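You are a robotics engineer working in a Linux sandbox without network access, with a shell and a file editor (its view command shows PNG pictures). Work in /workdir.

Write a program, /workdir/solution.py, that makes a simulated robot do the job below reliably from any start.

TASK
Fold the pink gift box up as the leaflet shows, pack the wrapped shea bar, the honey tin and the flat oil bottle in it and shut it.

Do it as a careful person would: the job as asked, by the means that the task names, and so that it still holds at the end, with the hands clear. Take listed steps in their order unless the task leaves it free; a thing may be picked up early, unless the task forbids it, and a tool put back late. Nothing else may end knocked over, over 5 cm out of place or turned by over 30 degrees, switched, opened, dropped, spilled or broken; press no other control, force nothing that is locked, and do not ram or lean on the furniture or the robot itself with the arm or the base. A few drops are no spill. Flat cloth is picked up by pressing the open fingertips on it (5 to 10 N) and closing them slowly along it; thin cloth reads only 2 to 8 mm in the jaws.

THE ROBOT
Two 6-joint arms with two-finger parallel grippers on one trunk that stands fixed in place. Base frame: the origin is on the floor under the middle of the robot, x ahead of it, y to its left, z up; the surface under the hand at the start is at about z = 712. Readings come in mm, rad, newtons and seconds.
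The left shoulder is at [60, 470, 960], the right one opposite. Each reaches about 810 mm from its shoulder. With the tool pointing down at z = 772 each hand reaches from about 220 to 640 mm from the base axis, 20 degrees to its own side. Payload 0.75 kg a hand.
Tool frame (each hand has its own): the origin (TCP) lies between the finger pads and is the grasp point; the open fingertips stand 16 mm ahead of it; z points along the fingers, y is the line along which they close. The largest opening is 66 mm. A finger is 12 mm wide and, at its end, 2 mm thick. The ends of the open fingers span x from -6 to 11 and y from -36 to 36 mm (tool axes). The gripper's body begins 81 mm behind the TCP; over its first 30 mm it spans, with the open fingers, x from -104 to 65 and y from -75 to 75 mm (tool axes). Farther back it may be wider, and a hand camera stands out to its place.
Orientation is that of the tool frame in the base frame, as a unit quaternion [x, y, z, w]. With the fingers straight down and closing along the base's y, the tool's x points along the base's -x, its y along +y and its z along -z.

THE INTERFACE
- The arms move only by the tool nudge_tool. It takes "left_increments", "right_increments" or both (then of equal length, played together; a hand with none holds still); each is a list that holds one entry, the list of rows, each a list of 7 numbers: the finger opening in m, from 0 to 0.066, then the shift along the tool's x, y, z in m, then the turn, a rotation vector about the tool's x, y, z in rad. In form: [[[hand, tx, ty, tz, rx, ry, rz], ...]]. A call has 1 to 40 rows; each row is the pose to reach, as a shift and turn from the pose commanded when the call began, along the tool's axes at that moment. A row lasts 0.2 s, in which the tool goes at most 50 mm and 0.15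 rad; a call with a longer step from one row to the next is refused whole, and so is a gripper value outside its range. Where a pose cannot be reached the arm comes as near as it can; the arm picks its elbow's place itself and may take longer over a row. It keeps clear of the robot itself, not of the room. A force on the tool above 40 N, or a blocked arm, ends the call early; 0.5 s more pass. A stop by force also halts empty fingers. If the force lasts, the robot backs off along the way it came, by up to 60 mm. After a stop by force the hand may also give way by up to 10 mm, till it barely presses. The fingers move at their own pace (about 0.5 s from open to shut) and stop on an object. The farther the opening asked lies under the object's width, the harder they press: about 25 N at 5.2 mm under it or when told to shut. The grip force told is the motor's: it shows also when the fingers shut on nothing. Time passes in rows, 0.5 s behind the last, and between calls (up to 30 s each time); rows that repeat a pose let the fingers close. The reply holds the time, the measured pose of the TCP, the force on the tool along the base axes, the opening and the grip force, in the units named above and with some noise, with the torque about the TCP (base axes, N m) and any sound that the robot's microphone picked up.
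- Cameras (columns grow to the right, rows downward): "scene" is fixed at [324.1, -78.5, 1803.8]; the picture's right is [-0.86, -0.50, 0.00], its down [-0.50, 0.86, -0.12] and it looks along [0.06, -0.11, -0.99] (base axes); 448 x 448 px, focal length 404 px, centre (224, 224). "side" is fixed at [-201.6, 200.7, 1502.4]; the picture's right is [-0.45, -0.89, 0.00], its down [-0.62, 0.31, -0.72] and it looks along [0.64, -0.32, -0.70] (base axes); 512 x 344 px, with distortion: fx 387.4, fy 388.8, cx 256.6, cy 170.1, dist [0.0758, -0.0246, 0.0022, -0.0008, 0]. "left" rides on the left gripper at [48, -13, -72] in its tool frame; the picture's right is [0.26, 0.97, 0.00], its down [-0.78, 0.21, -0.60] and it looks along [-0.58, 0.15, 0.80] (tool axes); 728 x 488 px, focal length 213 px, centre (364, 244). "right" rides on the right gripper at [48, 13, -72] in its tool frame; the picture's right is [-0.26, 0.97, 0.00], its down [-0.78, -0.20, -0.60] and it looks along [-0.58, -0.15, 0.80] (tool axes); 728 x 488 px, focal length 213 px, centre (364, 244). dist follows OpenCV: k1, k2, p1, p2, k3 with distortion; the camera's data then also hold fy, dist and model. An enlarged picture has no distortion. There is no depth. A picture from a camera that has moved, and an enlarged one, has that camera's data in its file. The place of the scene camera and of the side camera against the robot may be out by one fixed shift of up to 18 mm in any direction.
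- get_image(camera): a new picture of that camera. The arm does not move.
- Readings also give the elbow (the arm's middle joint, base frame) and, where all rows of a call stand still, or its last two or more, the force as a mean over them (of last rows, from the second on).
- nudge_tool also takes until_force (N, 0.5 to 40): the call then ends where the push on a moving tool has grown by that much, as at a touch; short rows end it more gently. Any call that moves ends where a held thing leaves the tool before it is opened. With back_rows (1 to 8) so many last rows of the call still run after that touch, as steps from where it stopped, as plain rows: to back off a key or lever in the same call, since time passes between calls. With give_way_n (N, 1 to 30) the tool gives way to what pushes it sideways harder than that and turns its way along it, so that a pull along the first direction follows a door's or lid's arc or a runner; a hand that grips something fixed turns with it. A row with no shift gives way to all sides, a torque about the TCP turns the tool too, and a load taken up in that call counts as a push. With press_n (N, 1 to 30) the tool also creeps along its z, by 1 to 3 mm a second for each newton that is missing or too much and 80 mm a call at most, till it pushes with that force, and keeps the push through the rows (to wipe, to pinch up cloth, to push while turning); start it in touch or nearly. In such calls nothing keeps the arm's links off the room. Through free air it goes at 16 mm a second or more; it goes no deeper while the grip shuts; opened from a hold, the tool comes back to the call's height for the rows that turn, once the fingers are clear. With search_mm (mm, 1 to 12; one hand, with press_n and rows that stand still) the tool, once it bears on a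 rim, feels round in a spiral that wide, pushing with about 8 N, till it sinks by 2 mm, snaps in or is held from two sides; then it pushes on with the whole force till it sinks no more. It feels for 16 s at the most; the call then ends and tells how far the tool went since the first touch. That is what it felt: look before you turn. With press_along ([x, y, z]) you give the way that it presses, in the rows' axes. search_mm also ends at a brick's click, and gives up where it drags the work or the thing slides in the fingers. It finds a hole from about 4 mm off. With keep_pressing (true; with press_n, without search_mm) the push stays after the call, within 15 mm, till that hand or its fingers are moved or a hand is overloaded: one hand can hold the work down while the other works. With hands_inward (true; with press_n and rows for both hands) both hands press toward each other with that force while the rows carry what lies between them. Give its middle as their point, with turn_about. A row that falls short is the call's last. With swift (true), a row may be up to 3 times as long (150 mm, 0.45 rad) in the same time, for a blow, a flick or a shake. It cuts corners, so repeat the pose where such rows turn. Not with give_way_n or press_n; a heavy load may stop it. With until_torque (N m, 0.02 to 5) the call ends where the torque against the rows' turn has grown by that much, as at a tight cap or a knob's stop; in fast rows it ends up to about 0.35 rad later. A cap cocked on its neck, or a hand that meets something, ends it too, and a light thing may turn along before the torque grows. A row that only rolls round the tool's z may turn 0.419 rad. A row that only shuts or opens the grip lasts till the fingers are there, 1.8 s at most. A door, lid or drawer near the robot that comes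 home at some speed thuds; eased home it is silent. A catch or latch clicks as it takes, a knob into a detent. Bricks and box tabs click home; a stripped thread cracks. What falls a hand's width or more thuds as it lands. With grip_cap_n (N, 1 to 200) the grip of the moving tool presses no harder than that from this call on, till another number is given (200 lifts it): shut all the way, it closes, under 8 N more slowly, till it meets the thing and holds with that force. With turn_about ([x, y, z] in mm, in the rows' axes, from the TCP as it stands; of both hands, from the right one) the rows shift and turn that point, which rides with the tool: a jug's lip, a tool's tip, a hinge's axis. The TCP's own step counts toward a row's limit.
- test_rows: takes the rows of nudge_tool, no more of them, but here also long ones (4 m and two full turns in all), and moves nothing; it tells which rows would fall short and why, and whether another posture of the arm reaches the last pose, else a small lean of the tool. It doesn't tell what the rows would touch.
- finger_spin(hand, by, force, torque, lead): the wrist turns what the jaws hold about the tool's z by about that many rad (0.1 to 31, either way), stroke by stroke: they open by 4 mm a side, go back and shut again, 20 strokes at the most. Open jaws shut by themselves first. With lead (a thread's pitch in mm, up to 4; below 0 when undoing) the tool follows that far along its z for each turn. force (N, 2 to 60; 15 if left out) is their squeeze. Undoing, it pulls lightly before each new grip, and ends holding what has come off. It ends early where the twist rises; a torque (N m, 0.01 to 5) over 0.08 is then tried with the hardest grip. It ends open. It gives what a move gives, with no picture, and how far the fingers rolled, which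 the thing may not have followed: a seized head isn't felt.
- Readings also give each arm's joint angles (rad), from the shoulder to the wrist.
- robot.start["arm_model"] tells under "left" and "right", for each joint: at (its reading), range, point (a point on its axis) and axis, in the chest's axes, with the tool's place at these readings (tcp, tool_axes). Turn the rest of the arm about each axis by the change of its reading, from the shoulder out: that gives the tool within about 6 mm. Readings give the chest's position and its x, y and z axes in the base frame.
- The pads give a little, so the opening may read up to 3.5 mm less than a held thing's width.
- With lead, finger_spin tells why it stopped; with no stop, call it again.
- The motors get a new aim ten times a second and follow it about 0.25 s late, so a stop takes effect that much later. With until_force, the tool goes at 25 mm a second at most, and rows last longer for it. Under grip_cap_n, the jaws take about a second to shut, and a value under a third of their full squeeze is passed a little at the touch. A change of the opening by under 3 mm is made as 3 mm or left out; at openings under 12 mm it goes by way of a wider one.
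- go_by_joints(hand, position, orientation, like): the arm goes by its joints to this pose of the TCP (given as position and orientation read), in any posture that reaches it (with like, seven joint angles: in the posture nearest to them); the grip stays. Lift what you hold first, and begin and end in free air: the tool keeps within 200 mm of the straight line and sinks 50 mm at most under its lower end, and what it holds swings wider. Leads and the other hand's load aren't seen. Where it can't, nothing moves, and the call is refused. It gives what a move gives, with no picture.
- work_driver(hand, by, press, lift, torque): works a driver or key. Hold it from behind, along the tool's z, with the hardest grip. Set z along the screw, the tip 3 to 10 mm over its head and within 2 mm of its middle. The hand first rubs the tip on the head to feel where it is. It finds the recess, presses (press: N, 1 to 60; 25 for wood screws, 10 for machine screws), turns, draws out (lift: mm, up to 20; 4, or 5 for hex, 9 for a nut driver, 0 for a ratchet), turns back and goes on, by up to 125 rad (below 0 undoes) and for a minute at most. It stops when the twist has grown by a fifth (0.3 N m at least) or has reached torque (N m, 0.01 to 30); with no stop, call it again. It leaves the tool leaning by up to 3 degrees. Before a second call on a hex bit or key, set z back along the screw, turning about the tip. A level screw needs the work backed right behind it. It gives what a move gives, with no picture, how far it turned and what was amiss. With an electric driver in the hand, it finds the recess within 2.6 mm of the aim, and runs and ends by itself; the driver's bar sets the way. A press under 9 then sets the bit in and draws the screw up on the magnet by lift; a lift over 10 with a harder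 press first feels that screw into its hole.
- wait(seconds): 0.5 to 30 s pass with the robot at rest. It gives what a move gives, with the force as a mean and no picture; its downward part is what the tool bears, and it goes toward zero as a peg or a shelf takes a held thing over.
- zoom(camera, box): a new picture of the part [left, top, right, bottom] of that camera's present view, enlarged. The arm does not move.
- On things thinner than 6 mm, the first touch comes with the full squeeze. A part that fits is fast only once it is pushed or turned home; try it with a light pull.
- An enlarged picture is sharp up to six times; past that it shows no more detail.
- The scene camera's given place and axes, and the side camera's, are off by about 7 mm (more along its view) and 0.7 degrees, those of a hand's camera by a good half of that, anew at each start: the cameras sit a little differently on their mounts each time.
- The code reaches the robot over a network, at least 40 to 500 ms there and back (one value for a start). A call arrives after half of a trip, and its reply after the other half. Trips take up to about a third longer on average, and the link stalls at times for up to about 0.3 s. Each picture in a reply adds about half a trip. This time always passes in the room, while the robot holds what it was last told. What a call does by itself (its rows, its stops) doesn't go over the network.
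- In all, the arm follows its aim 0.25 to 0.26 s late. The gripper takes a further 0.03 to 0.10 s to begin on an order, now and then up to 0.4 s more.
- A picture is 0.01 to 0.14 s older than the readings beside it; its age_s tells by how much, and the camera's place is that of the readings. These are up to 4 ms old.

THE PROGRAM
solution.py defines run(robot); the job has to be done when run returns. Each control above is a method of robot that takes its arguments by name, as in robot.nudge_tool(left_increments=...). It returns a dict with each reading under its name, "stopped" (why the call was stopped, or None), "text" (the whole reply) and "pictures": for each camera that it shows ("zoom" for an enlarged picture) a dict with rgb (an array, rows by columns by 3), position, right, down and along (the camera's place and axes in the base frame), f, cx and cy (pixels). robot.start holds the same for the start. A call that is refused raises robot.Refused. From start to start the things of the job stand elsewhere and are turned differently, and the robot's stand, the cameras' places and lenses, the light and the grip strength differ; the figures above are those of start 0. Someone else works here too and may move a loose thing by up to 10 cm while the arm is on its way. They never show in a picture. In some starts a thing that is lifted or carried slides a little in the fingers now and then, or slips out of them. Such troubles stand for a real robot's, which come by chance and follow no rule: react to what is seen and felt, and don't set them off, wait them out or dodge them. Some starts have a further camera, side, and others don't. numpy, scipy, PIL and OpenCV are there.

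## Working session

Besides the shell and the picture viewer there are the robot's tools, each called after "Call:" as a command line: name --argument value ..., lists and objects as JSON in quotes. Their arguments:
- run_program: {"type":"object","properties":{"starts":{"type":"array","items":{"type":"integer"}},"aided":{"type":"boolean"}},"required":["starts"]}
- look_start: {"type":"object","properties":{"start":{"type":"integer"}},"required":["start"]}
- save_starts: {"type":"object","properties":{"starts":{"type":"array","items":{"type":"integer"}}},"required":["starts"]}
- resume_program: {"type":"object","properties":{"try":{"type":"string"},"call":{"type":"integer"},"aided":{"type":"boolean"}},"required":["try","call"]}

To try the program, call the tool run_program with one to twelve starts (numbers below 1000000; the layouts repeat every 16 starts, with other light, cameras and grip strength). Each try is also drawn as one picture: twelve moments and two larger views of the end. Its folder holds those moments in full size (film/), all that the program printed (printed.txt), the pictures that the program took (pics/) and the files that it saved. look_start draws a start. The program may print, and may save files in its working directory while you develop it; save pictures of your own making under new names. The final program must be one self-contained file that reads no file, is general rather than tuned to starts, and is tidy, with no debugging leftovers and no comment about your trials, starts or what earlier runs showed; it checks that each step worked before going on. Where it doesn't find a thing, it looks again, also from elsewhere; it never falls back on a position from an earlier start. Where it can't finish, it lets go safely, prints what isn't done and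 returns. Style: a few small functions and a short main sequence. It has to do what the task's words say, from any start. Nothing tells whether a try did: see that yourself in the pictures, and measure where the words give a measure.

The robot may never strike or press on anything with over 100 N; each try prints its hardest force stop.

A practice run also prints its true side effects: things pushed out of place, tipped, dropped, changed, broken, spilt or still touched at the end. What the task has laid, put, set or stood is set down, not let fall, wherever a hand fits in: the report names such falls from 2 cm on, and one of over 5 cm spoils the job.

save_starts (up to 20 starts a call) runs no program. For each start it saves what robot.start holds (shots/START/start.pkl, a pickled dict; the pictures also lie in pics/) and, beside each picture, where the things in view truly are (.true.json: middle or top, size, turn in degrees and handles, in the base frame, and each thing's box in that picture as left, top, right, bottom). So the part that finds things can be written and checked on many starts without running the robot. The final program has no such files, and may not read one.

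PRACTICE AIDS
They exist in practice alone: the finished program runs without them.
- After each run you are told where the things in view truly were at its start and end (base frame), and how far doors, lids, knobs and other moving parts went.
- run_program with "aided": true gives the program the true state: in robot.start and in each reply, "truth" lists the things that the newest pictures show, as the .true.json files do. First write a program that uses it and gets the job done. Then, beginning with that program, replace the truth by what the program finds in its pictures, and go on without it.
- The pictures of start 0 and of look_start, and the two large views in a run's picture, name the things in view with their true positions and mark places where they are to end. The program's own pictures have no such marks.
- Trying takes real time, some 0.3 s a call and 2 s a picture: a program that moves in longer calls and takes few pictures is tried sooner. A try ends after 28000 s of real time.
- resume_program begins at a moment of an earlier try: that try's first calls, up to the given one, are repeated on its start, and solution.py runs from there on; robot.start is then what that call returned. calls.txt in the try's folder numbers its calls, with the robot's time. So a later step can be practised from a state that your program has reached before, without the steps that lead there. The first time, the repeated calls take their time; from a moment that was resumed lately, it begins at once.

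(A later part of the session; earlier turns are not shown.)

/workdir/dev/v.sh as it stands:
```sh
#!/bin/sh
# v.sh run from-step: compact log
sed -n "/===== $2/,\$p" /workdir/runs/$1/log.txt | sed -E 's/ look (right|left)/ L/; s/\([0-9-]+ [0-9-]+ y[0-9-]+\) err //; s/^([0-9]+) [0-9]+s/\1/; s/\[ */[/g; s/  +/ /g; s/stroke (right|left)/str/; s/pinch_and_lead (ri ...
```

Call:
run_program --starts '[25,26,28,29,30,31,32,34]' --aided true

```text
start 25: the program ran to its end; ended at 2478 s after 1048 calls; force stops 0; side effects: none; picture: runs/082_start25/film.png
truly, at the start (base frame, mm): pink gift box middle [328.0, -71.0, 713.0], turned 154.0 degrees; wrapped shea bar middle [330.0, 143.0, 722.0], turned -8.0 degrees; pink gift box inside top [327.0, -72.0, 715.0], turned 154.0 degrees; honey tin middle [547.0, -70.0, 722.0], turned -81.0 degrees; flat oil bottle middle [590.0, 99.0, 721.0], turned -30.0 degrees; pink gift box inner wall middle [393.0, 64.0, 713.0], turned to 0.0 degrees (shut 90.0, open 0.0); pink gift box right front ear middle [271.0, 65.0, 713.0], turned to -0.0 degrees (shut 90.0, open 0.0); pink gift box wall top middle [382.0, 40.0, 713.0], turned to -0.0 degrees (shut 90.0, open 0.0); pink gift box front wall middle [370.0, 15.0, 713.0], turned to -0.0 degrees (shut 90.0, open 0.0); blue dish middle [346.0, 220.0, 719.0], turned 0.0 degrees; pink gift box back wall middle [286.0, -157.0, 713.0], turned to -0.0 degrees (shut 90.0, open 0.0); pink gift box left back ear middle [386.0, -205.0, 713.0], turned to 0.0 degrees (shut 90.0, open 0.0); pink gift box left side middle [428.0, -119.0, 713.0], turned to 0.0 degrees (shut 90.0, open 0.0); pink gift box right side middle [228.0, -23.0, 713.0], turned to 0.0 degrees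 (shut 90.0, open 0.0); pink gift box lid middle [247.0, -239.0, 713.0], turned to 0.0 degrees (shut 90.0, open 0.0); pink gift box left lid wing middle [336.0, -285.0, 713.0], turned to 0.0 degrees (shut 90.0, open 0.0)
truly, at the end (base frame, mm): pink gift box middle [367.0, 7.0, 713.0], turned 180.0 degrees; wrapped shea bar middle [324.0, -18.0, 725.0], turned 90.0 degrees; pink gift box inside top [367.0, 5.0, 715.0], turned 180.0 degrees; honey tin middle [365.0, 33.0, 725.0], turned -62.0 degrees; flat oil bottle middle [408.0, -21.0, 724.0], turned -1.0 degrees; beeswax candle middle [246.0, 335.0, 732.0], turned 0.0 degrees; red candle cup middle [246.0, 415.0, 727.0], turned 0.0 degrees; white bowl middle [406.0, 350.0, 744.0], turned 0.0 degrees; copper spoon middle [246.0, 558.0, 720.0], turned 90.0 degrees; warmer base middle [396.0, 540.0, 722.0], turned -90.0 degrees; blue dish middle [346.0, 220.0, 719.0], turned 0.0 degrees; pink gift box wall top middle [368.0, 76.0, 762.0], turned to 84.8 degrees (shut 90.0, open 0.0); pink gift box right front ear middle [310.0, 76.0, 738.0], turned to 89.6 degrees (shut 90.0, open 0.0); pink gift box right back ear middle [307.0, -61.0, 738.0], turned to 89.7 degrees (shut 90.0, open 0.0); pink gift box front wall middle [368.0, 79.0, 738.0], turned to 89.4 degrees (shut 90.0, open 0.0); pink gift box inner wall middle [368.0, 72.0, 738.0], turned to 94.4 degrees (shut 90.0, open 0.0)
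truly, parts that move: pink gift box inner wall turns from 90 (shut) to 0 (open) degrees: 0 at the start, 0 to 124.6 on the way, 94.4 at the end; pink gift box right front ear turns from 90 (shut) to 0 (open) degrees: -0 at the start, -16.1 to 134.7 on the way, 89.6 at the end; pink gift box wall top turns from 90 (shut) to 0 (open) degrees: -0 at the start, -0.3 to 88.5 on the way, 84.8 at the end; pink gift box front wall turns from 90 (shut) to 0 (open) degrees: -0 at the start, -0.3 to 90.5 on the way, 89.4 at the end; pink gift box back wall turns from 90 (shut) to 0 (open) degrees: -0 at the start, -1.5 to 90.6 on the way, 90.3 at the end; pink gift box left back ear turns from 90 (shut) to 0 (open) degrees: 0 at the start, -9.2 to 135.1 on the way, 89.7 at the end; pink gift box left side turns from 90 (shut) to 0 (open) degrees: 0 at the start, 0 to 139.4 on the way, 89.2 at the end; pink gift box right side turns from 90 (shut) to 0 (open) degrees: 0 at the start, 0 to 141.9 on the way, 89.2 at the end

start 26: the program ran to its end; ended at 2394 s after 930 calls; force stops 0; side effects: none; picture: runs/082_start26/film.png
truly, at the start (base frame, mm): pink gift box middle [428.0, -141.0, 713.0], turned -144.0 degrees; wrapped shea bar middle [380.0, 120.0, 722.0], turned -75.0 degrees; pink gift box inside top [429.0, -142.0, 715.0], turned -144.0 degrees; honey tin middle [233.0, 59.0, 722.0], turned 44.0 degrees; flat oil bottle middle [577.0, 61.0, 721.0], turned 98.0 degrees; blue dish middle [346.0, 220.0, 719.0], turned 0.0 degrees; pink gift box right side middle [339.0, -206.0, 713.0], turned to 0.0 degrees (shut 90.0, open 0.0); pink gift box right back ear middle [395.0, -283.0, 713.0], turned to 0.0 degrees (shut 90.0, open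 0.0); pink gift box right front ear middle [282.0, -127.0, 713.0], turned to -0.0 degrees (shut 90.0, open 0.0); pink gift box back wall middle [484.0, -219.0, 713.0], turned to -0.0 degrees (shut 90.0, open 0.0); pink gift box front wall middle [372.0, -63.0, 713.0], turned to -0.0 degrees (shut 90.0, open 0.0); white bowl middle [406.0, 350.0, 744.0], turned 0.0 degrees; pink gift box wall top middle [356.0, -41.0, 713.0], turned to -0.0 degrees (shut 90.0, open 0.0); pink gift box left front ear middle [461.0, 3.0, 713.0], turned to -0.0 degrees (shut 90.0, open 0.0); pink gift box inner wall middle [340.0, -19.0, 713.0], turned to 0.0 degrees (shut 90.0, open 0.0); beeswax candle middle [246.0, 335.0, 732.0], turned 0.0 degrees
truly, at the end (base frame, mm): pink gift box middle [379.0, -10.0, 713.0], turned 178.0 degrees; wrapped shea bar middle [516.0, 222.0, 722.0], turned -178.0 degrees; pink gift box inside top [379.0, -12.0, 715.0], turned 178.0 degrees; honey tin middle [375.0, 19.0, 725.0], turned 144.0 degrees; flat oil bottle middle [577.0, 61.0, 721.0], turned 98.0 degrees; beeswax candle middle [246.0, 335.0, 732.0], turned 0.0 degrees; red candle cup middle [246.0, 415.0, 727.0], turned 0.0 degrees; pink gift box lid flap middle [372.0, -206.0, 856.0], turned to 70.8 degrees (shut 90.0, open 0.0); white bowl middle [406.0, 350.0, 744.0], turned 0.0 degrees; copper spoon middle [246.0, 558.0, 720.0], turned 90.0 degrees; pink gift box right lid wing middle [292.0, -152.0, 807.0], turned to 90.1 degrees (shut 90.0, open 0.0); warmer base middle [396.0, 540.0, 722.0], turned -90.0 degrees; blue dish middle [346.0, 220.0, 719.0], turned 0.0 degrees; pink gift box lid middle [373.0, -165.0, 792.0], turned to 0.5 degrees (shut 90.0, open 0.0); pink gift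 box left lid wing middle [457.0, -158.0, 807.0], turned to 86.3 degrees (shut 90.0, open 0.0); pink gift box right front ear middle [324.0, 60.0, 738.0], turned to 89.6 degrees (shut 90.0, open 0.0)
truly, parts that move: pink gift box right side turns from 90 (shut) to 0 (open) degrees: 0 at the start, 0 to 145.1 on the way, 89 at the end; pink gift box right back ear turns from 90 (shut) to 0 (open) degrees: 0 at the start, -24.6 to 135 on the way, 85.3 at the end; pink gift box right front ear turns from 90 (shut) to 0 (open) degrees: -0 at the start, -24.7 to 134.2 on the way, 89.6 at the end; pink gift box back wall turns from 90 (shut) to 0 (open) degrees: -0 at the start, -1.3 to 90.5 on the way, 42.9 at the end; pink gift box front wall turns from 90 (shut) to 0 (open) degrees: -0 at the start, -0.2 to 90.5 on the way, 89.4 at the end; pink gift box wall top turns from 90 (shut) to 0 (open) degrees: -0 at the start, -0.2 to 90.3 on the way, 86.9 at the end; pink gift box left front ear turns from 90 (shut) to 0 (open) degrees: -0 at the start, -12.1 to 135.4 on the way, 89.6 at the end; pink gift box inner wall turns from 90 (shut) to 0 (open) degrees: 0 at the start, 0 to 125.9 on the way, 92.3 at the end

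start 28: the program ran to its end; ended at 2125 s after 829 calls; force stops 0; side effects: none; picture: runs/082_start28/film.png
truly, at the start (base frame, mm): pink gift box middle [285.0, -49.0, 713.0], turned 142.0 degrees; wrapped shea bar middle [629.0, 103.0, 722.0], turned 57.0 degrees; pink gift box inside top [284.0, -51.0, 715.0], turned 142.0 degrees; honey tin middle [326.0, 203.0, 722.0], turned -168.0 degrees; flat oil bottle middle [518.0, 197.0, 721.0], turned -112.0 degrees; white bowl middle [406.0, 450.0, 744.0], turned 0.0 degrees; blue dish middle [346.0, 320.0, 719.0], turned 0.0 degrees; pink gift box left side middle [372.0, -118.0, 713.0], turned to -0.0 degrees (shut 90.0, open 0.0); pink gift box left back ear middle [313.0, -193.0, 713.0], turned to 0.0 degrees (shut 90.0, open 0.0); pink gift box back wall middle [226.0, -124.0, 713.0], turned to -0.0 degrees (shut 90.0, open 0.0); beeswax candle middle [246.0, 435.0, 732.0], turned 0.0 degrees; pink gift box left front ear middle [433.0, -41.0, 713.0], turned to -0.0 degrees (shut 90.0, open 0.0); pink gift box front wall middle [345.0, 26.0, 713.0], turned to -0.0 degrees (shut 90.0, open 0.0); pink gift box left lid wing middle [247.0, -260.0, 713.0], turned to 0.0 degrees (shut 90.0, open 0.0); pink gift box wall top middle [362.0, 47.0, 713.0], turned to -0.0 degrees (shut 90.0, open 0.0); pink gift box lid middle [170.0, -195.0, 713.0], turned to -0.0 degrees (shut 90.0, open 0.0)
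truly, at the end (base frame, mm): pink gift box middle [388.0, -13.0, 713.0], turned 179.0 degrees; wrapped shea bar middle [629.0, 103.0, 722.0], turned 57.0 degrees; pink gift box inside top [388.0, -14.0, 715.0], turned 179.0 degrees; honey tin middle [385.0, 14.0, 725.0], turned -118.0 degrees; flat oil bottle middle [427.0, -53.0, 742.0], turned 177.0 degrees; pink gift box lid flap middle [383.0, -220.0, 841.0], turned to 78.7 degrees (shut 90.0, open 0.0); beeswax candle middle [246.0, 435.0, 732.0], turned 0.0 degrees; red candle cup middle [246.0, 515.0, 727.0], turned 0.0 degrees; white bowl middle [406.0, 450.0, 744.0], turned 0.0 degrees; pink gift box right lid wing middle [302.0, -165.0, 799.0], turned to 87.3 degrees (shut 90.0, open 0.0); blue dish middle [346.0, 320.0, 719.0], turned 0.0 degrees; pink gift box lid middle [384.0, -176.0, 783.0], turned to 0.3 degrees (shut 90.0, open 0.0); pink gift box left lid wing middle [466.0, -169.0, 799.0], turned to 90.2 degrees (shut 90.0, open 0.0); leaflet middle [560.0, -543.0, 845.0], turned -164.0 degrees; pink gift box right back ear middle [326.0, -82.0, 738.0], turned to 84.8 degrees (shut 90.0, open 0.0); pink gift box back wall middle [386.0, -104.0, 728.0], turned to 37.0 degrees (shut 90.0, open 0.0)
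truly, parts that move: pink gift box left side turns from 90 (shut) to 0 (open) degrees: -0 at the start, -0 to 140.9 on the way, 89 at the end; pink gift box left back ear turns from 90 (shut) to 0 (open) degrees: 0 at the start, -13.2 to 135.5 on the way, 84.4 at the end; pink gift box back wall turns from 90 (shut) to 0 (open) degrees: -0 at the start, -1.6 to 90.5 on the way, 37 at the end; pink gift box left front ear turns from 90 (shut) to 0 (open) degrees: -0 at the start, -13.2 to 134.3 on the way, 89.6 at the end; pink gift box front wall turns from 90 (shut) to 0 (open) degrees: -0 at the start, -0.5 to 90.5 on the way, 89.4 at the end; pink gift box left lid wing turns from 90 (shut) to 0 (open) degrees: 0 at the start, 0 to 164 on the way, 90.2 at the end; pink gift box wall top turns from 90 (shut) to 0 (open) degrees: -0 at the start, -0.3 to 88.6 on the way, 85.5 at the end; pink gift box lid turns from 90 (shut) to 0 (open) degrees: -0 at the start, -0.3 to 7.5 on the way, 0.3 at the end

start 29: the program ran to its end; ended at 2046 s after 842 calls; force stops 0; side effects: none; picture: runs/082_start29/film.png
truly, at the start (base frame, mm): pink gift box middle [337.0, -132.0, 713.0], turned -147.0 degrees; wrapped shea bar middle [593.0, 91.0, 722.0], turned -87.0 degrees; pink gift box inside top [338.0, -134.0, 715.0], turned -147.0 degrees; honey tin middle [468.0, 29.0, 722.0], turned 45.0 degrees; flat oil bottle middle [499.0, 124.0, 721.0], turned 51.0 degrees; pink gift box lid middle [438.0, -289.0, 713.0], turned to -0.0 degrees (shut 90.0, open 0.0); pink gift box back wall middle [389.0, -213.0, 713.0], turned to -0.0 degrees (shut 90.0, open 0.0); pink gift box left lid wing middle [523.0, -237.0, 713.0], turned to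 0.0 degrees (shut 90.0, open 0.0); pink gift box left back ear middle [481.0, -153.0, 713.0], turned to 0.0 degrees (shut 90.0, open 0.0); pink gift box lid flap middle [484.0, -361.0, 713.0], turned to 0.0 degrees (shut 90.0, open 0.0); pink gift box right lid wing middle [355.0, -346.0, 713.0], turned to 0.0 degrees (shut 90.0, open 0.0); pink gift box right back ear middle [295.0, -272.0, 713.0], turned to 0.0 degrees (shut 90.0, open 0.0); pink gift box left side middle [430.0, -72.0, 713.0], turned to 0.0 degrees (shut 90.0, open 0.0); pink gift box left front ear middle [377.0, 9.0, 713.0], turned to -0.0 degrees (shut 90.0, open 0.0); pink gift box right side middle [244.0, -192.0, 713.0], turned to 0.0 degrees (shut 90.0, open 0.0); pink gift box inner wall middle [256.0, -6.0, 713.0], turned to 0.0 degrees (shut 90.0, open 0.0)
truly, at the end (base frame, mm): pink gift box middle [386.0, -12.0, 713.0], turned 178.0 degrees; wrapped shea bar middle [593.0, 91.0, 722.0], turned -87.0 degrees; pink gift box inside top [386.0, -14.0, 715.0], turned 178.0 degrees; honey tin middle [564.0, 165.0, 722.0], turned 59.0 degrees; flat oil bottle middle [564.0, 243.0, 721.0], turned -86.0 degrees; beeswax candle middle [296.0, 385.0, 732.0], turned 0.0 degrees; pink gift box lid flap middle [381.0, -209.0, 853.0], turned to 75.1 degrees (shut 90.0, open 0.0); red candle cup middle [296.0, 465.0, 727.0], turned 0.0 degrees; white bowl middle [456.0, 400.0, 744.0], turned 0.0 degrees; pink gift box right lid wing middle [301.0, -156.0, 806.0], turned to 91.7 degrees (shut 90.0, open 0.0); blue dish middle [396.0, 270.0, 719.0], turned 0.0 degrees; pink gift box lid middle [382.0, -169.0, 791.0], turned to 0.4 degrees (shut 90.0, open 0.0); warmer base middle [446.0, 590.0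, 722.0], turned -90.0 degrees; pink gift box left lid wing middle [464.0, -161.0, 806.0], turned to 89.2 degrees (shut 90.0, open 0.0); leaflet middle [523.0, -592.0, 845.0], turned -163.0 degrees; pink gift box wall top middle [388.0, 56.0, 762.0], turned to 86.0 degrees (shut 90.0, open 0.0)
truly, parts that move: pink gift box lid turns from 90 (shut) to 0 (open) degrees: -0 at the start, -0.2 to 7.2 on the way, 0.4 at the end; pink gift box back wall turns from 90 (shut) to 0 (open) degrees: -0 at the start, -0.4 to 90.5 on the way, 42.1 at the end; pink gift box left lid wing turns from 90 (shut) to 0 (open) degrees: 0 at the start, 0 to 162.5 on the way, 89.2 at the end; pink gift box left back ear turns from 90 (shut) to 0 (open) degrees: 0 at the start, -10.8 to 134.2 on the way, 85.7 at the end; pink gift box lid flap turns from 90 (shut) to 0 (open) degrees: 0 at the start, 0 to 138.1 on the way, 75.1 at the end; pink gift box right lid wing turns from 90 (shut) to 0 (open) degrees: 0 at the start, 0 to 165.8 on the way, 91.7 at the end; pink gift box right back ear turns from 90 (shut) to 0 (open) degrees: 0 at the start, -23.1 to 134.3 on the way, 85.6 at the end; pink gift box left side turns from 90 (shut) to 0 (open) degrees: 0 at the start, 0 to 139.7 on the way, 89 at the end

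start 30: the program ran to its end; ended at 1961 s after 835 calls; force stops 0; side effects: none; picture: runs/082_start30/film.png
truly, at the start (base frame, mm): pink gift box middle [375.0, -56.0, 713.0], turned 153.0 degrees; wrapped shea bar middle [595.0, 45.0, 722.0], turned 18.0 degrees; pink gift box inside top [374.0, -57.0, 715.0], turned 153.0 degrees; honey tin middle [291.0, 159.0, 722.0], turned -103.0 degrees; flat oil bottle middle [553.0, 188.0, 721.0], turned 66.0 degrees; blue dish middle [346.0, 270.0, 719.0], turned 0.0 degrees; white bowl middle [406.0, 400.0, 744.0], turned 0.0 degrees; pink gift box right front ear middle [321.0, 81.0, 713.0], turned to -0.0 degrees (shut 90.0, open 0.0); beeswax candle middle [246.0, 385.0, 732.0], turned 0.0 degrees; pink gift box inner wall middle [444.0, 78.0, 713.0], turned to 0.0 degrees (shut 90.0, open 0.0); pink gift box wall top middle [431.0, 54.0, 713.0], turned to -0.0 degrees (shut 90.0, open 0.0); pink gift box back wall middle [331.0, -141.0, 713.0], turned to -0.0 degrees (shut 90.0, open 0.0); pink gift box front wall middle [419.0, 29.0, 713.0], turned to -0.0 degrees (shut 90.0, open 0.0); pink gift box right back ear middle [233.0, -90.0, 713.0], turned to 0.0 degrees (shut 90.0, open 0.0); pink gift box lid middle [290.0, -222.0, 713.0], turned to -0.0 degrees (shut 90.0, open 0.0); pink gift box left back ear middle [430.0, -191.0, 713.0], turned to 0.0 degrees (shut 90.0, open 0.0)
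truly, at the end (base frame, mm): pink gift box middle [376.0, -8.0, 713.0], turned 177.0 degrees; wrapped shea bar middle [336.0, -30.0, 725.0], turned -91.0 degrees; pink gift box inside top [376.0, -9.0, 715.0], turned 177.0 degrees; honey tin middle [502.0, 260.0, 722.0], turned -75.0 degrees; flat oil bottle middle [553.0, 188.0, 721.0], turned 66.0 degrees; beeswax candle middle [246.0, 385.0, 732.0], turned 0.0 degrees; pink gift box lid flap middle [366.0, -206.0, 852.0], turned to 73.6 degrees (shut 90.0, open 0.0); red candle cup middle [246.0, 465.0, 727.0], turned 0.0 degrees; white bowl middle [406.0, 400.0, 744.0], turned 0.0 degrees; blue dish middle [346.0, 270.0, 719.0], turned 0.0 degrees; pink gift box right lid wing middle [286.0, -151.0, 805.0], turned to 86.1 degrees (shut 90.0, open 0.0); pink gift box lid middle [368.0, -165.0, 790.0], turned to 0.3 degrees (shut 90.0, open 0.0); copper spoon middle [246.0, 608.0, 720.0], turned 90.0 degrees; warmer base middle [396.0, 590.0, 722.0], turned -90.0 degrees; pink gift box left lid wing middle [451.0, -159.0, 805.0], turned to 89.5 degrees (shut 90.0, open 0.0); leaflet middle [520.0, -620.0, 845.0], turned -167.0 degrees
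truly, parts that move: pink gift box right front ear turns from 90 (shut) to 0 (open) degrees: -0 at the start, -25.7 to 134.6 on the way, 89.6 at the end; pink gift box inner wall turns from 90 (shut) to 0 (open) degrees: 0 at the start, 0 to 126 on the way, 91.8 at the end; pink gift box wall top turns from 90 (shut) to 0 (open) degrees: -0 at the start, -0.3 to 90.3 on the way, 87.3 at the end; pink gift box back wall turns from 90 (shut) to 0 (open) degrees: -0 at the start, -1.4 to 90.5 on the way, 41.6 at the end; pink gift box front wall turns from 90 (shut) to 0 (open) degrees: -0 at the start, -0.3 to 90.5 on the way, 89.4 at the end; pink gift box right back ear turns from 90 (shut) to 0 (open) degrees: 0 at the start, -25.7 to 134.6 on the way, 85.2 at the end; pink gift box lid turns from 90 (shut) to 0 (open) degrees: -0 at the start, -0.3 to 7.2 on the way, 0.3 at the end; pink gift box left back ear turns from 90 (shut) to 0 (open) degrees: 0 at the start, -13.3 to 135 on the way, 85.2 at the end

start 31: the program ran to its end; ended at 366 s after 133 calls; force stops 0; side effects: none; picture: runs/082_start31/film.png
truly, at the start (base frame, mm): pink gift box middle [432.0, -93.0, 713.0], turned 178.0 degrees; wrapped shea bar middle [586.0, 116.0, 722.0], turned -154.0 degrees; pink gift box inside top [432.0, -94.0, 715.0], turned 178.0 degrees; honey tin middle [274.0, 125.0, 722.0], turned -2.0 degrees; flat oil bottle middle [470.0, 131.0, 721.0], turned 162.0 degrees; pink gift box right side middle [321.0, -88.0, 713.0], turned to 0.0 degrees (shut 90.0, open 0.0); pink gift box back wall middle [428.0, -188.0, 713.0], turned to -0.0 degrees (shut 90.0, open 0.0); blue dish middle [396.0, 270.0, 719.0], turned 0.0 degrees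; pink gift box right back ear middle [317.0, -183.0, 713.0], turned to 0.0 degrees (shut 90.0, open 0.0); pink gift box front wall middle [436.0, 3.0, 713.0], turned to -0.0 degrees (shut 90.0, open 0.0); pink gift box right front ear middle [325.0, 9.0, 713.0], turned to -0.0 degrees (shut 90.0, open 0.0); pink gift box inner wall middle [438.0, 57.0, 713.0], turned to 0.0 degrees (shut 90.0, open 0.0); pink gift box wall top middle [437.0, 30.0, 713.0], turned to -0.0 degrees (shut 90.0, open 0.0); pink gift box left side middle [542.0, -97.0, 713.0], turned to 0.0 degrees (shut 90.0, open 0.0); pink gift box left back ear middle [538.0, -192.0, 713.0], turned to 0.0 degrees (shut 90.0, open 0.0); pink gift box lid middle [424.0, -279.0, 713.0], turned to -0.0 degrees (shut 90.0, open 0.0)
truly, at the end (base frame, mm): pink gift box middle [432.0, -93.0, 713.0], turned 178.0 degrees; wrapped shea bar middle [586.0, 116.0, 722.0], turned -154.0 degrees; pink gift box inside top [432.0, -94.0, 715.0], turned 178.0 degrees; honey tin middle [544.0, 194.0, 722.0], turned 117.0 degrees; flat oil bottle middle [561.0, 277.0, 721.0], turned -141.0 degrees; beeswax candle middle [296.0, 385.0, 732.0], turned 0.0 degrees; red candle cup middle [296.0, 465.0, 727.0], turned 0.0 degrees; white bowl middle [456.0, 400.0, 744.0], turned 0.0 degrees; blue dish middle [396.0, 270.0, 719.0], turned 0.0 degrees; pink gift box right lid wing middle [324.0, -278.0, 713.0], turned to 0.0 degrees (shut 90.0, open 0.0); copper spoon middle [296.0, 608.0, 720.0], turned 90.0 degrees; pink gift box lid flap middle [421.0, -365.0, 713.0], turned to 0.0 degrees (shut 90.0, open 0.0); pink gift box lid middle [424.0, -279.0, 713.0], turned to -0.0 degrees (shut 90.0, open 0.0); warmer base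 middle [446.0, 590.0, 722.0], turned -90.0 degrees; pink gift box right back ear middle [317.0, -183.0, 713.0], turned to 0.0 degrees (shut 90.0, open 0.0); pink gift box back wall middle [428.0, -188.0, 713.0], turned to -0.0 degrees (shut 90.0, open 0.0)
truly, parts that move: pink gift box right side turns from 90 (shut) to 0 (open) degrees: 0 at the start, 0 to 0 on the way, 0 at the end; pink gift box back wall turns from 90 (shut) to 0 (open) degrees: -0 at the start, -0 to -0 on the way, -0 at the end; pink gift box right back ear turns from 90 (shut) to 0 (open) degrees: 0 at the start, 0 to 0 on the way, 0 at the end; pink gift box front wall turns from 90 (shut) to 0 (open) degrees: -0 at the start, -0 to -0 on the way, -0 at the end; pink gift box right front ear turns from 90 (shut) to 0 (open) degrees: -0 at the start, -0 to -0 on the way, -0 at the end; pink gift box inner wall turns from 90 (shut) to 0 (open) degrees: 0 at the start, 0 to 0 on the way, 0 at the end; pink gift box wall top turns from 90 (shut) to 0 (open) degrees: -0 at the start, -0 to -0 on the way, -0 at the end; pink gift box left side turns from 90 (shut) to 0 (open) degrees: 0 at the start, 0 to 0 on the way, 0 at the end

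start 32: the program ran to its end; ended at 2636 s after 1052 calls; force stops 0; side effects: none; picture: runs/082_start32/film.png
truly, at the start (base frame, mm): pink gift box middle [268.0, -178.0, 713.0], turned -177.0 degrees; wrapped shea bar middle [585.0, -80.0, 722.0], turned 46.0 degrees; pink gift box inside top [268.0, -179.0, 715.0], turned -177.0 degrees; honey tin middle [344.0, 89.0, 722.0], turned 95.0 degrees; flat oil bottle middle [454.0, 18.0, 721.0], turned 121.0 degrees; pink gift box left back ear middle [383.0, -268.0, 713.0], turned to 0.0 degrees (shut 90.0, open 0.0); pink gift box left lid wing middle [377.0, -362.0, 713.0], turned to 0.0 degrees (shut 90.0, open 0.0); pink gift box left side middle [379.0, -172.0, 713.0], turned to 0.0 degrees (shut 90.0, open 0.0); pink gift box inner wall middle [261.0, -28.0, 713.0], turned to 0.0 degrees (shut 90.0, open 0.0); pink gift box left front ear middle [374.0, -75.0, 713.0], turned to -0.0 degrees (shut 90.0, open 0.0); pink gift box wall top middle [262.0, -55.0, 713.0], turned to -0.0 degrees (shut 90.0, open 0.0); pink gift box back wall middle [273.0, -273.0, 713.0], turned to -0.0 degrees (shut 90.0, open 0.0); pink gift box lid middle [277.0, -364.0, 713.0], turned to -0.0 degrees (shut 90.0, open 0.0); blue dish middle [346.0, 220.0, 719.0], turned 0.0 degrees; pink gift box front wall middle [264.0, -82.0, 713.0], turned to -0.0 degrees (shut 90.0, open 0.0); pink gift box lid flap middle [281.0, -450.0, 713.0], turned to 0.0 degrees (shut 90.0, open 0.0)
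truly, at the end (base frame, mm): pink gift box middle [381.0, -16.0, 713.0], turned -180.0 degrees; wrapped shea bar middle [341.0, -46.0, 725.0], turned -89.0 degrees; pink gift box inside top [381.0, -18.0, 715.0], turned -180.0 degrees; honey tin middle [377.0, 15.0, 725.0], turned 86.0 degrees; flat oil bottle middle [421.0, -43.0, 724.0], turned -178.0 degrees; beeswax candle middle [246.0, 335.0, 732.0], turned 0.0 degrees; red candle cup middle [246.0, 415.0, 727.0], turned 0.0 degrees; white bowl middle [406.0, 350.0, 744.0], turned 0.0 degrees; copper spoon middle [246.0, 558.0, 720.0], turned 90.0 degrees; warmer base middle [396.0, 540.0, 722.0], turned -90.0 degrees; blue dish middle [346.0, 220.0, 719.0], turned 0.0 degrees; leaflet middle [441.0, -645.0, 845.0], turned -164.0 degrees; pink gift box right back ear middle [321.0, -85.0, 738.0], turned to 89.4 degrees (shut 90.0, open 0.0); pink gift box back wall middle [381.0, -89.0, 738.0], turned to 87.3 degrees (shut 90.0, open 0.0); pink gift box wall top middle [381.0, 52.0, 762.0], turned to 77.7 degrees (shut 90.0, open 0.0); pink gift box right front ear middle [323.0, 52.0, 738.0], turned to 89.6 degrees (shut 90.0, open 0.0)
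truly, parts that move: pink gift box left back ear turns from 90 (shut) to 0 (open) degrees: 0 at the start, -28.9 to 142.1 on the way, 89.4 at the end; pink gift box left lid wing turns from 90 (shut) to 0 (open) degrees: 0 at the start, 0 to 160.7 on the way, 89 at the end; pink gift box left side turns from 90 (shut) to 0 (open) degrees: 0 at the start, 0 to 147.1 on the way, 89.4 at the end; pink gift box inner wall turns from 90 (shut) to 0 (open) degrees: 0 at the start, 0 to 128.7 on the way, 101.3 at the end; pink gift box left front ear turns from 90 (shut) to 0 (open) degrees: -0 at the start, -28.9 to 142.9 on the way, 89.6 at the end; pink gift box wall top turns from 90 (shut) to 0 (open) degrees: -0 at the start, -0.3 to 80.2 on the way, 77.7 at the end; pink gift box back wall turns from 90 (shut) to 0 (open) degrees: -0 at the start, -1.7 to 90.6 on the way, 87.3 at the end; pink gift box lid turns from 90 (shut) to 0 (open) degrees: -0 at the start, -0.3 to 92.2 on the way, 92.2 at the end

start 34: the program ran to its end; ended at 2429 s after 910 calls; force stops 0; side effects: none; picture: runs/082_start34/film.png
truly, at the start (base frame, mm): pink gift box middle [463.0, -35.0, 713.0], turned -170.0 degrees; wrapped shea bar middle [518.0, 186.0, 722.0], turned 138.0 degrees; pink gift box inside top [463.0, -36.0, 715.0], turned -170.0 degrees; honey tin middle [280.0, 159.0, 722.0], turned 118.0 degrees; flat oil bottle middle [364.0, 183.0, 721.0], turned -158.0 degrees; pink gift box right side middle [354.0, -53.0, 713.0], turned to 0.0 degrees (shut 90.0, open 0.0); pink gift box right back ear middle [370.0, -147.0, 713.0], turned to 0.0 degrees (shut 90.0, open 0.0); pink gift box right front ear middle [338.0, 43.0, 713.0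], turned to -0.0 degrees (shut 90.0, open 0.0); pink gift box right lid wing middle [396.0, -238.0, 713.0], turned to 0.0 degrees (shut 90.0, open 0.0); pink gift box back wall middle [479.0, -129.0, 713.0], turned to -0.0 degrees (shut 90.0, open 0.0); pink gift box front wall middle [447.0, 60.0, 713.0], turned to -0.0 degrees (shut 90.0, open 0.0); blue dish middle [396.0, 370.0, 719.0], turned 0.0 degrees; pink gift box inner wall middle [438.0, 113.0, 713.0], turned to 0.0 degrees (shut 90.0, open 0.0); pink gift box wall top middle [442.0, 87.0, 713.0], turned to -0.0 degrees (shut 90.0, open 0.0); pink gift box lid middle [494.0, -218.0, 713.0], turned to 0.0 degrees (shut 90.0, open 0.0); beeswax candle middle [296.0, 485.0, 732.0], turned 0.0 degrees
truly, at the end (base frame, mm): pink gift box middle [382.0, -12.0, 713.0], turned 179.0 degrees; wrapped shea bar middle [337.0, -36.0, 725.0], turned -91.0 degrees; pink gift box inside top [382.0, -13.0, 715.0], turned 179.0 degrees; honey tin middle [378.0, 18.0, 725.0], turned 126.0 degrees; flat oil bottle middle [421.0, -36.0, 724.0], turned 178.0 degrees; beeswax candle middle [296.0, 485.0, 732.0], turned 0.0 degrees; blue dish middle [396.0, 370.0, 719.0], turned 0.0 degrees; red candle cup middle [296.0, 565.0, 727.0], turned 0.0 degrees; white bowl middle [456.0, 500.0, 744.0], turned 0.0 degrees; leaflet middle [615.0, -470.0, 845.0], turned -154.0 degrees; pink gift box right back ear middle [320.0, -78.0, 738.0], turned to 89.4 degrees (shut 90.0, open 0.0); pink gift box back wall middle [380.0, -84.0, 738.0], turned to 87.2 degrees (shut 90.0, open 0.0); copper spoon middle [296.0, 708.0, 720.0], turned 90.0 degrees; pink gift box wall top middle [384.0, 57.0, 762.0], turned to 84.9 degrees (shut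 90.0, open 0.0); pink gift box right front ear middle [326.0, 58.0, 738.0], turned to 89.6 degrees (shut 90.0, open 0.0)
truly, parts that move: pink gift box right side turns from 90 (shut) to 0 (open) degrees: 0 at the start, 0 to 140.6 on the way, 89.3 at the end; pink gift box right back ear turns from 90 (shut) to 0 (open) degrees: 0 at the start, -12.6 to 134.1 on the way, 89.4 at the end; pink gift box right front ear turns from 90 (shut) to 0 (open) degrees: -0 at the start, -12.6 to 134.9 on the way, 89.6 at the end; pink gift box right lid wing turns from 90 (shut) to 0 (open) degrees: 0 at the start, 0 to 163 on the way, 90 at the end; pink gift box back wall turns from 90 (shut) to 0 (open) degrees: -0 at the start, -1.6 to 90.5 on the way, 87.2 at the end; pink gift box front wall turns from 90 (shut) to 0 (open) degrees: -0 at the start, -0.8 to 90.5 on the way, 89.4 at the end; pink gift box inner wall turns from 90 (shut) to 0 (open) degrees: 0 at the start, 0 to 125.2 on the way, 94.2 at the end; pink gift box wall top turns from 90 (shut) to 0 (open) degrees: -0 at the start, -0.3 to 88.3 on the way, 84.9 at the end
```

```bash
cd /workdir; for s in 26 28 29 30; do echo "## $s"; dev/v.sh 082_start$s 8 200 | cut -c1-1500; done; echo "## 31"; dev/v.sh 082_start31 1 200 | cut -c1-1500
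```

```text
## 26
===== 8 pack call 868 2222s real 1226s (379 -10 713 y178 t0) LS=89 RS=89 LFE=90 RFE=90 LBE=85 RBE=85 FW=89 WT=87 IW=92 BW=43 FLAP=71 LW=86 RW=90
868 find_items tin s0.81 [518 141 722][3 -2] t0 bottle s0.75 [577 61 721][-1 -1] t0 bar s0.80 [516 222 722][3 -3] t0; 874 L [1.6 -0.2] -0.3 RBE=79/85; 876 take left tin tin s0.80 [520 143 722][0 -4] t0 w49.4; 881 set_down left tin tin s0.80 [375 19 725] t0 w58.4; 889 find_items tin s0.84 [375 19 725][2 -3] t0 bottle s0.75 [577 61 721][-1 -1] t0 bar s0.80 [516 222 722][3 -3] t0; 892 L [1.7 -0.1] -0.3 RBE=79/85; 
894 take left bottle RAISED Failed('the flat oil bottle is no longer where it was') (379 -10 713 y178 t0) LS=89 RS=89 LFE=90 RFE=90 LBE=85 RBE=85 FW=89 WT=87 IW=92 BW=43 FLAP=71 LW=86 RW=90
Trouble packing the gifts the flat oil bottle is no longer where it was
903 find_items tin s0.84 [375 19 725][2 -3] t0 bottle s0.75 [577 61 721][-1 -1] t0 bar s0.80 [516 222 722][3 -3] t0; 904 L [1.5 -0.2] -0.4 RBE=79/85; 
906 take left bottle RAISED Failed('the flat oil bottle is no longer where it was') (379 -10 713 y178 t0) LS=89 RS=89 LFE=90 RFE=90 LBE=85 RBE=85 FW=89 WT=87 IW=92 BW=43 FLAP=71 LW=86 RW=90
Trouble packing the gifts the flat oil bottle is no longer where it was
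918 find_items tin s0.84 [375 19 725][2 -3] t0 bottle s0.75 [577 61 721][-1 -1] t0 bar s0.80 [516 222 722][3 -3] t0; 919 L [1.5 -0.6] -0.3 RBE=79/85; 
921 take left bottle RAISED Failed('the flat oil bottle is no longer where it was') (379 -10 713 y178 t0) LS=89 RS=89 LFE=90 RFE=90 LBE=85 RBE=85 FW=89 WT=87 IW=92 BW=43 FLAP=71 LW=86 RW=90
Trouble packing the gifts the flat oil bottle is no longer where it was
GAVE UP; 
===== end call 930 2394s real 1292s (379 -10 713 y178 t0) LS=89 RS=89 LFE=90 RFE=90 LBE=85 RBE=85 FW=89 WT=87 IW=92 BW=43 FLAP=71 LW=86 RW=90

## 28
===== 8 pack call 744 1896s real 1070s (385 -9 713 y178 t0) LS=89 RS=89 LFE=90 RFE=90 LBE=85 RBE=85 FW=89 WT=86 IW=94 BW=43 FLAP=79 LW=90 RW=87
744 find_items tin s0.85 [326 203 722][-6 0] t0 bottle s0.64 [518 197 721][-9 -1] t0 bar s0.76 [629 103 722][-7 1] t0; 750 L [-7.4 -0.1] -0.0 FLAP=85/79; 752 take left tin tin s0.84 [326 203 722][-6 0] t0 w49.6; 757 set_down left tin tin s0.84 [383 16 725] t0 w57.7; 765 find_items tin s0.83 [383 16 725][-5 -1] t0 bottle s0.64 [518 197 721][-9 -1] t0 bar s0.75 [629 103 722][-7 1] t0; 768 L [-7.2 -0.8] 0.1 FLAP=85/79; 770 take left bottle bottle s0.58 [519 197 721][-21 4] t0 w35.4; 775 set_down left bottle bottle s0.58 [427 -53 742] t35 w43.2; 783 find_items tin s0.83 [385 14 725][-5 -1] t0 bottle s0.58 [427 -53 742][-2 0] t35 bar s0.75 [629 103 722][-8 0] t0; 785 L [-7.8 -1.1] 0.4; 
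787 take right bottle RAISED Failed('the flat oil bottle is no longer where it was') (388 -13 713 y179 t0) LS=89 RS=89 LFE=90 RFE=90 LBE=84 RBE=85 FW=89 WT=86 IW=94 BW=37 FLAP=79 LW=90 RW=87
Trouble packing the gifts the flat oil bottle is no longer where it was
799 find_items tin s0.83 [385 14 725][-5 -1] t0 bottle s0.58 [427 -53 742][-2 0] t35 bar s0.75 [629 103 722][-8 0] t0; 800 L [-7.5 -1. ] 0.3; 
802 take right bottle RAISED Failed('the flat oil bottle is no longer where it was') (388 -13 713 y179 t0) LS=89 RS=89 LFE=90 RFE=90 LBE=84 RBE=85 FW=89 WT=86 IW=94 BW=37 FLAP=79 LW=90 RW=87
Trouble packing the gifts the flat oil bottle is no longer where it was
814 find_items tin s0.83 [385 14 725][-5 -1] t0 bottle s0.58 [427 -53 742][-2 0] t35 bar s0.75 [629 103 722][-8 0] t0; 815 L [-7.5 -0.6] 0.2; 
817 take right bottle RAISED Failed('the flat oil bottle is no longer where it was') (388 -13 713 y179 t0) LS=89 RS=89 LFE=90 RFE=90 LBE=84 RBE=85 FW=89 WT=86 IW=94 BW=37 FLAP=79 LW=90 RW=87
Trouble packing the gifts the flat oil bottle is no longer where it was
GAVE UP; 
===== end call 829 2124s real 1160s (388 -13 713 y179 t0) LS=89 RS=89 LFE=90 RFE=90 LBE=84 RBE=85 FW=89 WT=86 IW=94 BW=37 FLAP=79 LW=90 RW=87

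## 29
===== 8 pack call 798 1937s real 1079s (386 -12 713 y178 t0) LS=89 RS=89 LFE=90 RFE=90 LBE=86 RBE=86 FW=89 WT=86 IW=93 BW=42 FLAP=75 LW=89 RW=92
798 find_items tin s0.80 [564 165 722][-8 -1] t0 bottle s0.81 [564 243 721][-7 -2] t0 bar s0.71 [593 91 722][-6 -2] t0; 804 L [-6.8 -1.4] 0.2; 
806 take left bar RAISED Failed('the wrapped shea bar is no longer where it was') (386 -12 713 y178 t0) LS=89 RS=89 LFE=90 RFE=90 LBE=86 RBE=86 FW=89 WT=86 IW=93 BW=42 FLAP=75 LW=89 RW=92
Trouble packing the gifts the wrapped shea bar is no longer where it was
815 find_items tin s0.80 [564 165 722][-8 -1] t0 bottle s0.81 [564 243 721][-8 -2] t0 bar s0.71 [593 91 722][-6 -2] t0; 816 L [-6.6 -1.3] 0.2; 
818 take left bar RAISED Failed('the wrapped shea bar is no longer where it was') (386 -12 713 y178 t0) LS=89 RS=89 LFE=90 RFE=90 LBE=86 RBE=86 FW=89 WT=86 IW=93 BW=42 FLAP=75 LW=89 RW=92
Trouble packing the gifts the wrapped shea bar is no longer where it was
830 find_items tin s0.80 [564 165 722][-8 -1] t0 bottle s0.81 [564 243 721][-8 -2] t0 bar s0.71 [593 91 722][-6 -2] t0; 831 L [-6.9 -1.1] 0.1; 
833 take left bar RAISED Failed('the wrapped shea bar is no longer where it was') (386 -12 713 y178 t0) LS=89 RS=89 LFE=90 RFE=90 LBE=86 RBE=86 FW=89 WT=86 IW=93 BW=42 FLAP=75 LW=89 RW=92
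Trouble packing the gifts the wrapped shea bar is no longer where it was
GAVE UP; 
===== end call 842 2045s real 1123s (386 -12 713 y178 t0) LS=89 RS=89 LFE=90 RFE=90 LBE=86 RBE=86 FW=89 WT=86 IW=93 BW=42 FLAP=75 LW=89 RW=92

## 30
===== 8 pack call 761 1777s real 1031s (380 -7 713 y177 t0) LS=89 RS=89 LFE=90 RFE=90 LBE=85 RBE=85 FW=89 WT=87 IW=92 BW=42 FLAP=74 LW=90 RW=86
761 find_items tin s0.77 [502 260 722][1 -4] t0 bottle s0.83 [553 188 721][-2 -5] t0 bar s0.82 [595 45 722][0 -4] t0; 767 L [-0.5 -3.9] 0.5; 769 drag left 8 w20.0; 776 find_items tin s0.77 [502 260 722][1 -4] t0 bottle s0.83 [553 188 721][-2 -5] t0 bar s0.84 [551 80 722][1 -4] t0; 778 L [-0.2 -3.6] 0.4; 780 take left bar bar s0.59 [551 80 722][0 -5] t0 w40.7; 785 set_down left bar bar s0.59 [336 -30 725] t0 w47.3; 794 find_items tin s0.77 [502 260 722][1 -4] t0 bottle s0.83 [553 188 721][-2 -5] t0 bar s0.85 [336 -30 725][0 -3] t0; 797 L [0.1 -3.1] 0.1; 
799 take left bottle RAISED Failed('the flat oil bottle is no longer where it was') (376 -8 713 y177 t0) LS=89 RS=89 LFE=90 RFE=90 LBE=85 RBE=85 FW=89 WT=87 IW=92 BW=42 FLAP=74 LW=90 RW=86
Trouble packing the gifts the flat oil bottle is no longer where it was
808 find_items tin s0.77 [502 260 722][1 -4] t0 bottle s0.82 [553 188 721][-2 -5] t0 bar s0.85 [336 -30 725][0 -3] t0; 809 L [-0.3 -3.5] 0.2; 
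811 take left bottle RAISED Failed('the flat oil bottle is no longer where it was') (376 -8 713 y177 t0) LS=89 RS=89 LFE=90 RFE=90 LBE=85 RBE=85 FW=89 WT=87 IW=92 BW=42 FLAP=74 LW=90 RW=86
Trouble packing the gifts the flat oil bottle is no longer where it was
823 find_items tin s0.77 [502 260 722][1 -4] t0 bottle s0.83 [553 188 721][-2 -5] t0 bar s0.85 [336 -30 725][0 -3] t0; 824 L [-0. -3.] 0.1; 
826 take left bottle RAISED Failed('the flat oil bottle is no longer where it was') (376 -8 713 y177 t0) LS=89 RS=89 LFE=90 RFE=90 LBE=85 RBE=85 FW=89 WT=87 IW=92 BW=42 FLAP=74 LW=90 RW=86
Trouble packing the gifts the flat oil bottle is no longer where it was
GAVE UP; 
===== end call 835 1961s real 1115s (376 -8 713 y177 t0) LS=89 RS=89 LFE=90 RFE=90 LBE=85 RBE=85 FW=89 WT=87 IW=92 BW=42 FLAP=74 LW=90 RW=86

## 31
===== 1 clear_the_way call 39 118s real 47s (432 -93 713 y178 t0)
39 find_items tin s0.74 [274 125 722][-5 5] t0 bottle s0.78 [470 131 721][-5 7] t0 bar s0.83 [586 116 722][-5 8] t0; 40 take left tin tin s0.67 [274 121 722][-1 8] t0 w49.6; 45 set_down left tin tin s0.67 [544 194 722] t0 w57.6; 52 find_items tin s0.81 [544 194 722][-5 8] t0 bottle s0.80 [470 131 721][-5 7] t0 bar s0.85 [586 116 722][-5 8] t0; 55 take left bottle bottle s0.73 [470 130 721][-2 4] t0 w35.4; 61 set_down left bottle bottle s0.73 [561 277 721] t0 w43.2; 
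68 find_items RAISED Failed('the flat oil bottle is not to be seen') (432 -93 713 y178 t0)
Trouble making room for the blank the flat oil bottle is not to be seen
90 find_items RAISED Failed('the flat oil bottle is not to be seen') (432 -93 713 y178 t0)
Trouble making room for the blank the flat oil bottle is not to be seen
113 find_items RAISED Failed('the flat oil bottle is not to be seen') (432 -93 713 y178 t0)
Trouble making room for the blank the flat oil bottle is not to be seen
GAVE UP; 
===== end call 133 366s real 152s (432 -93 713 y178 t0)
```

```bash
cd /workdir && ls runs/082_start26/pics | tail -14; ls runs/082_start26/pics | wc -l; cat runs/082_start26/pics/$(ls runs/082_start26/pics | grep json | tail -1) | head -30; sed -n '894,898p' runs/082_start26/calls.txt; cat dev/mont.py; du -sh runs; df -h /workdir | tail -1
```

```text
960_left.json
960_left.png
968_zoom.json
968_zoom.png
970_left.json
970_left.png
972_left.json
972_left.png
983_zoom.json
983_zoom.png
985_left.json
985_left.png
988_left.json
988_left.png
312
{"position": [491.1, 51.3, 813.4], "right": [-0.2314, 0.9536, -0.1925], "down": [0.237, 0.2472, 0.9395], "along": [0.9435, 0.1717, -0.2832], "f": 213.3, "cx": 364.0, "cy": 244.0, "age_s": 0.034}894 2301.6 s get_image
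895 2306.6 s nudge_tool
896 2306.9 s get_image
897 2308.6 s nudge_tool
898 2310.8 s nudge_tool
import sys,glob
from PIL import Image, ImageDraw
# usage: mont.py cols width files...
cols=int(sys.argv[1]); w=int(sys.argv[2]); fs=sys.argv[3:]
ims=[Image.open(f).convert('RGB') for f in fs]
ims=[i.resize((w,int(i.height*w/i.width)),Image.LANCZOS) for i in ims]
rows=[ims[i:i+cols] for i in range(0,len(ims),cols)]
W=Image.new('RGB',(w*cols,sum(max(i.height for i in r) for r in rows))); y=0;k=0
for r in rows:
    for j,i in enumerate(r):
        ImageDraw.Draw(i).text((3,3),fs[k].split('/')[-1][:-4],fill=(255,255,0)); k+=1
        W.paste(i,(j*w,y))
    y+=max(i.height for i in r)
W.save('/tmp/m.png')
2.8G	runs
/dev/vda        252G  4.4G   77G   6% /
```

```bash
cd /workdir && for s in 26 28 29 30 31; do ls runs/082_start$s/pics/*.png | tail -12 | xargs -n1 basename | tr '\n' ' '; echo; done; python3 dev/mont.py 2 728 runs/082_start26/pics/988_left.png $(ls runs/082_start29/pics/*_left.png | tail -1) $(ls runs/082_start30/pics/*_left.png | tail -1) $(ls runs/082_start31/pics/*_zoom.png | tail -1)
```

```text
937_zoom.png 940_left.png 942_left.png 956_zoom.png 958_left.png 960_left.png 968_zoom.png 970_left.png 972_left.png 983_zoom.png 985_left.png 988_left.png 
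832_zoom.png 834_left.png 836_left.png 850_zoom.png 852_left.png 854_right.png 865_zoom.png 867_left.png 869_right.png 880_zoom.png 882_left.png 885_right.png 
843_right.png 858_right.png 860_right.png 867_zoom.png 869_left.png 871_left.png 879_zoom.png 881_left.png 883_left.png 894_zoom.png 896_left.png 898_left.png 
840_zoom.png 842_left.png 844_left.png 859_zoom.png 861_left.png 864_left.png 872_zoom.png 874_left.png 876_left.png 887_zoom.png 889_left.png 891_left.png 
116_zoom.png 118_left.png 120_left.png 123_left.png 125_left.png 129_left.png 142_zoom.png 144_left.png 147_left.png 149_left.png 151_left.png 155_left.png 
```

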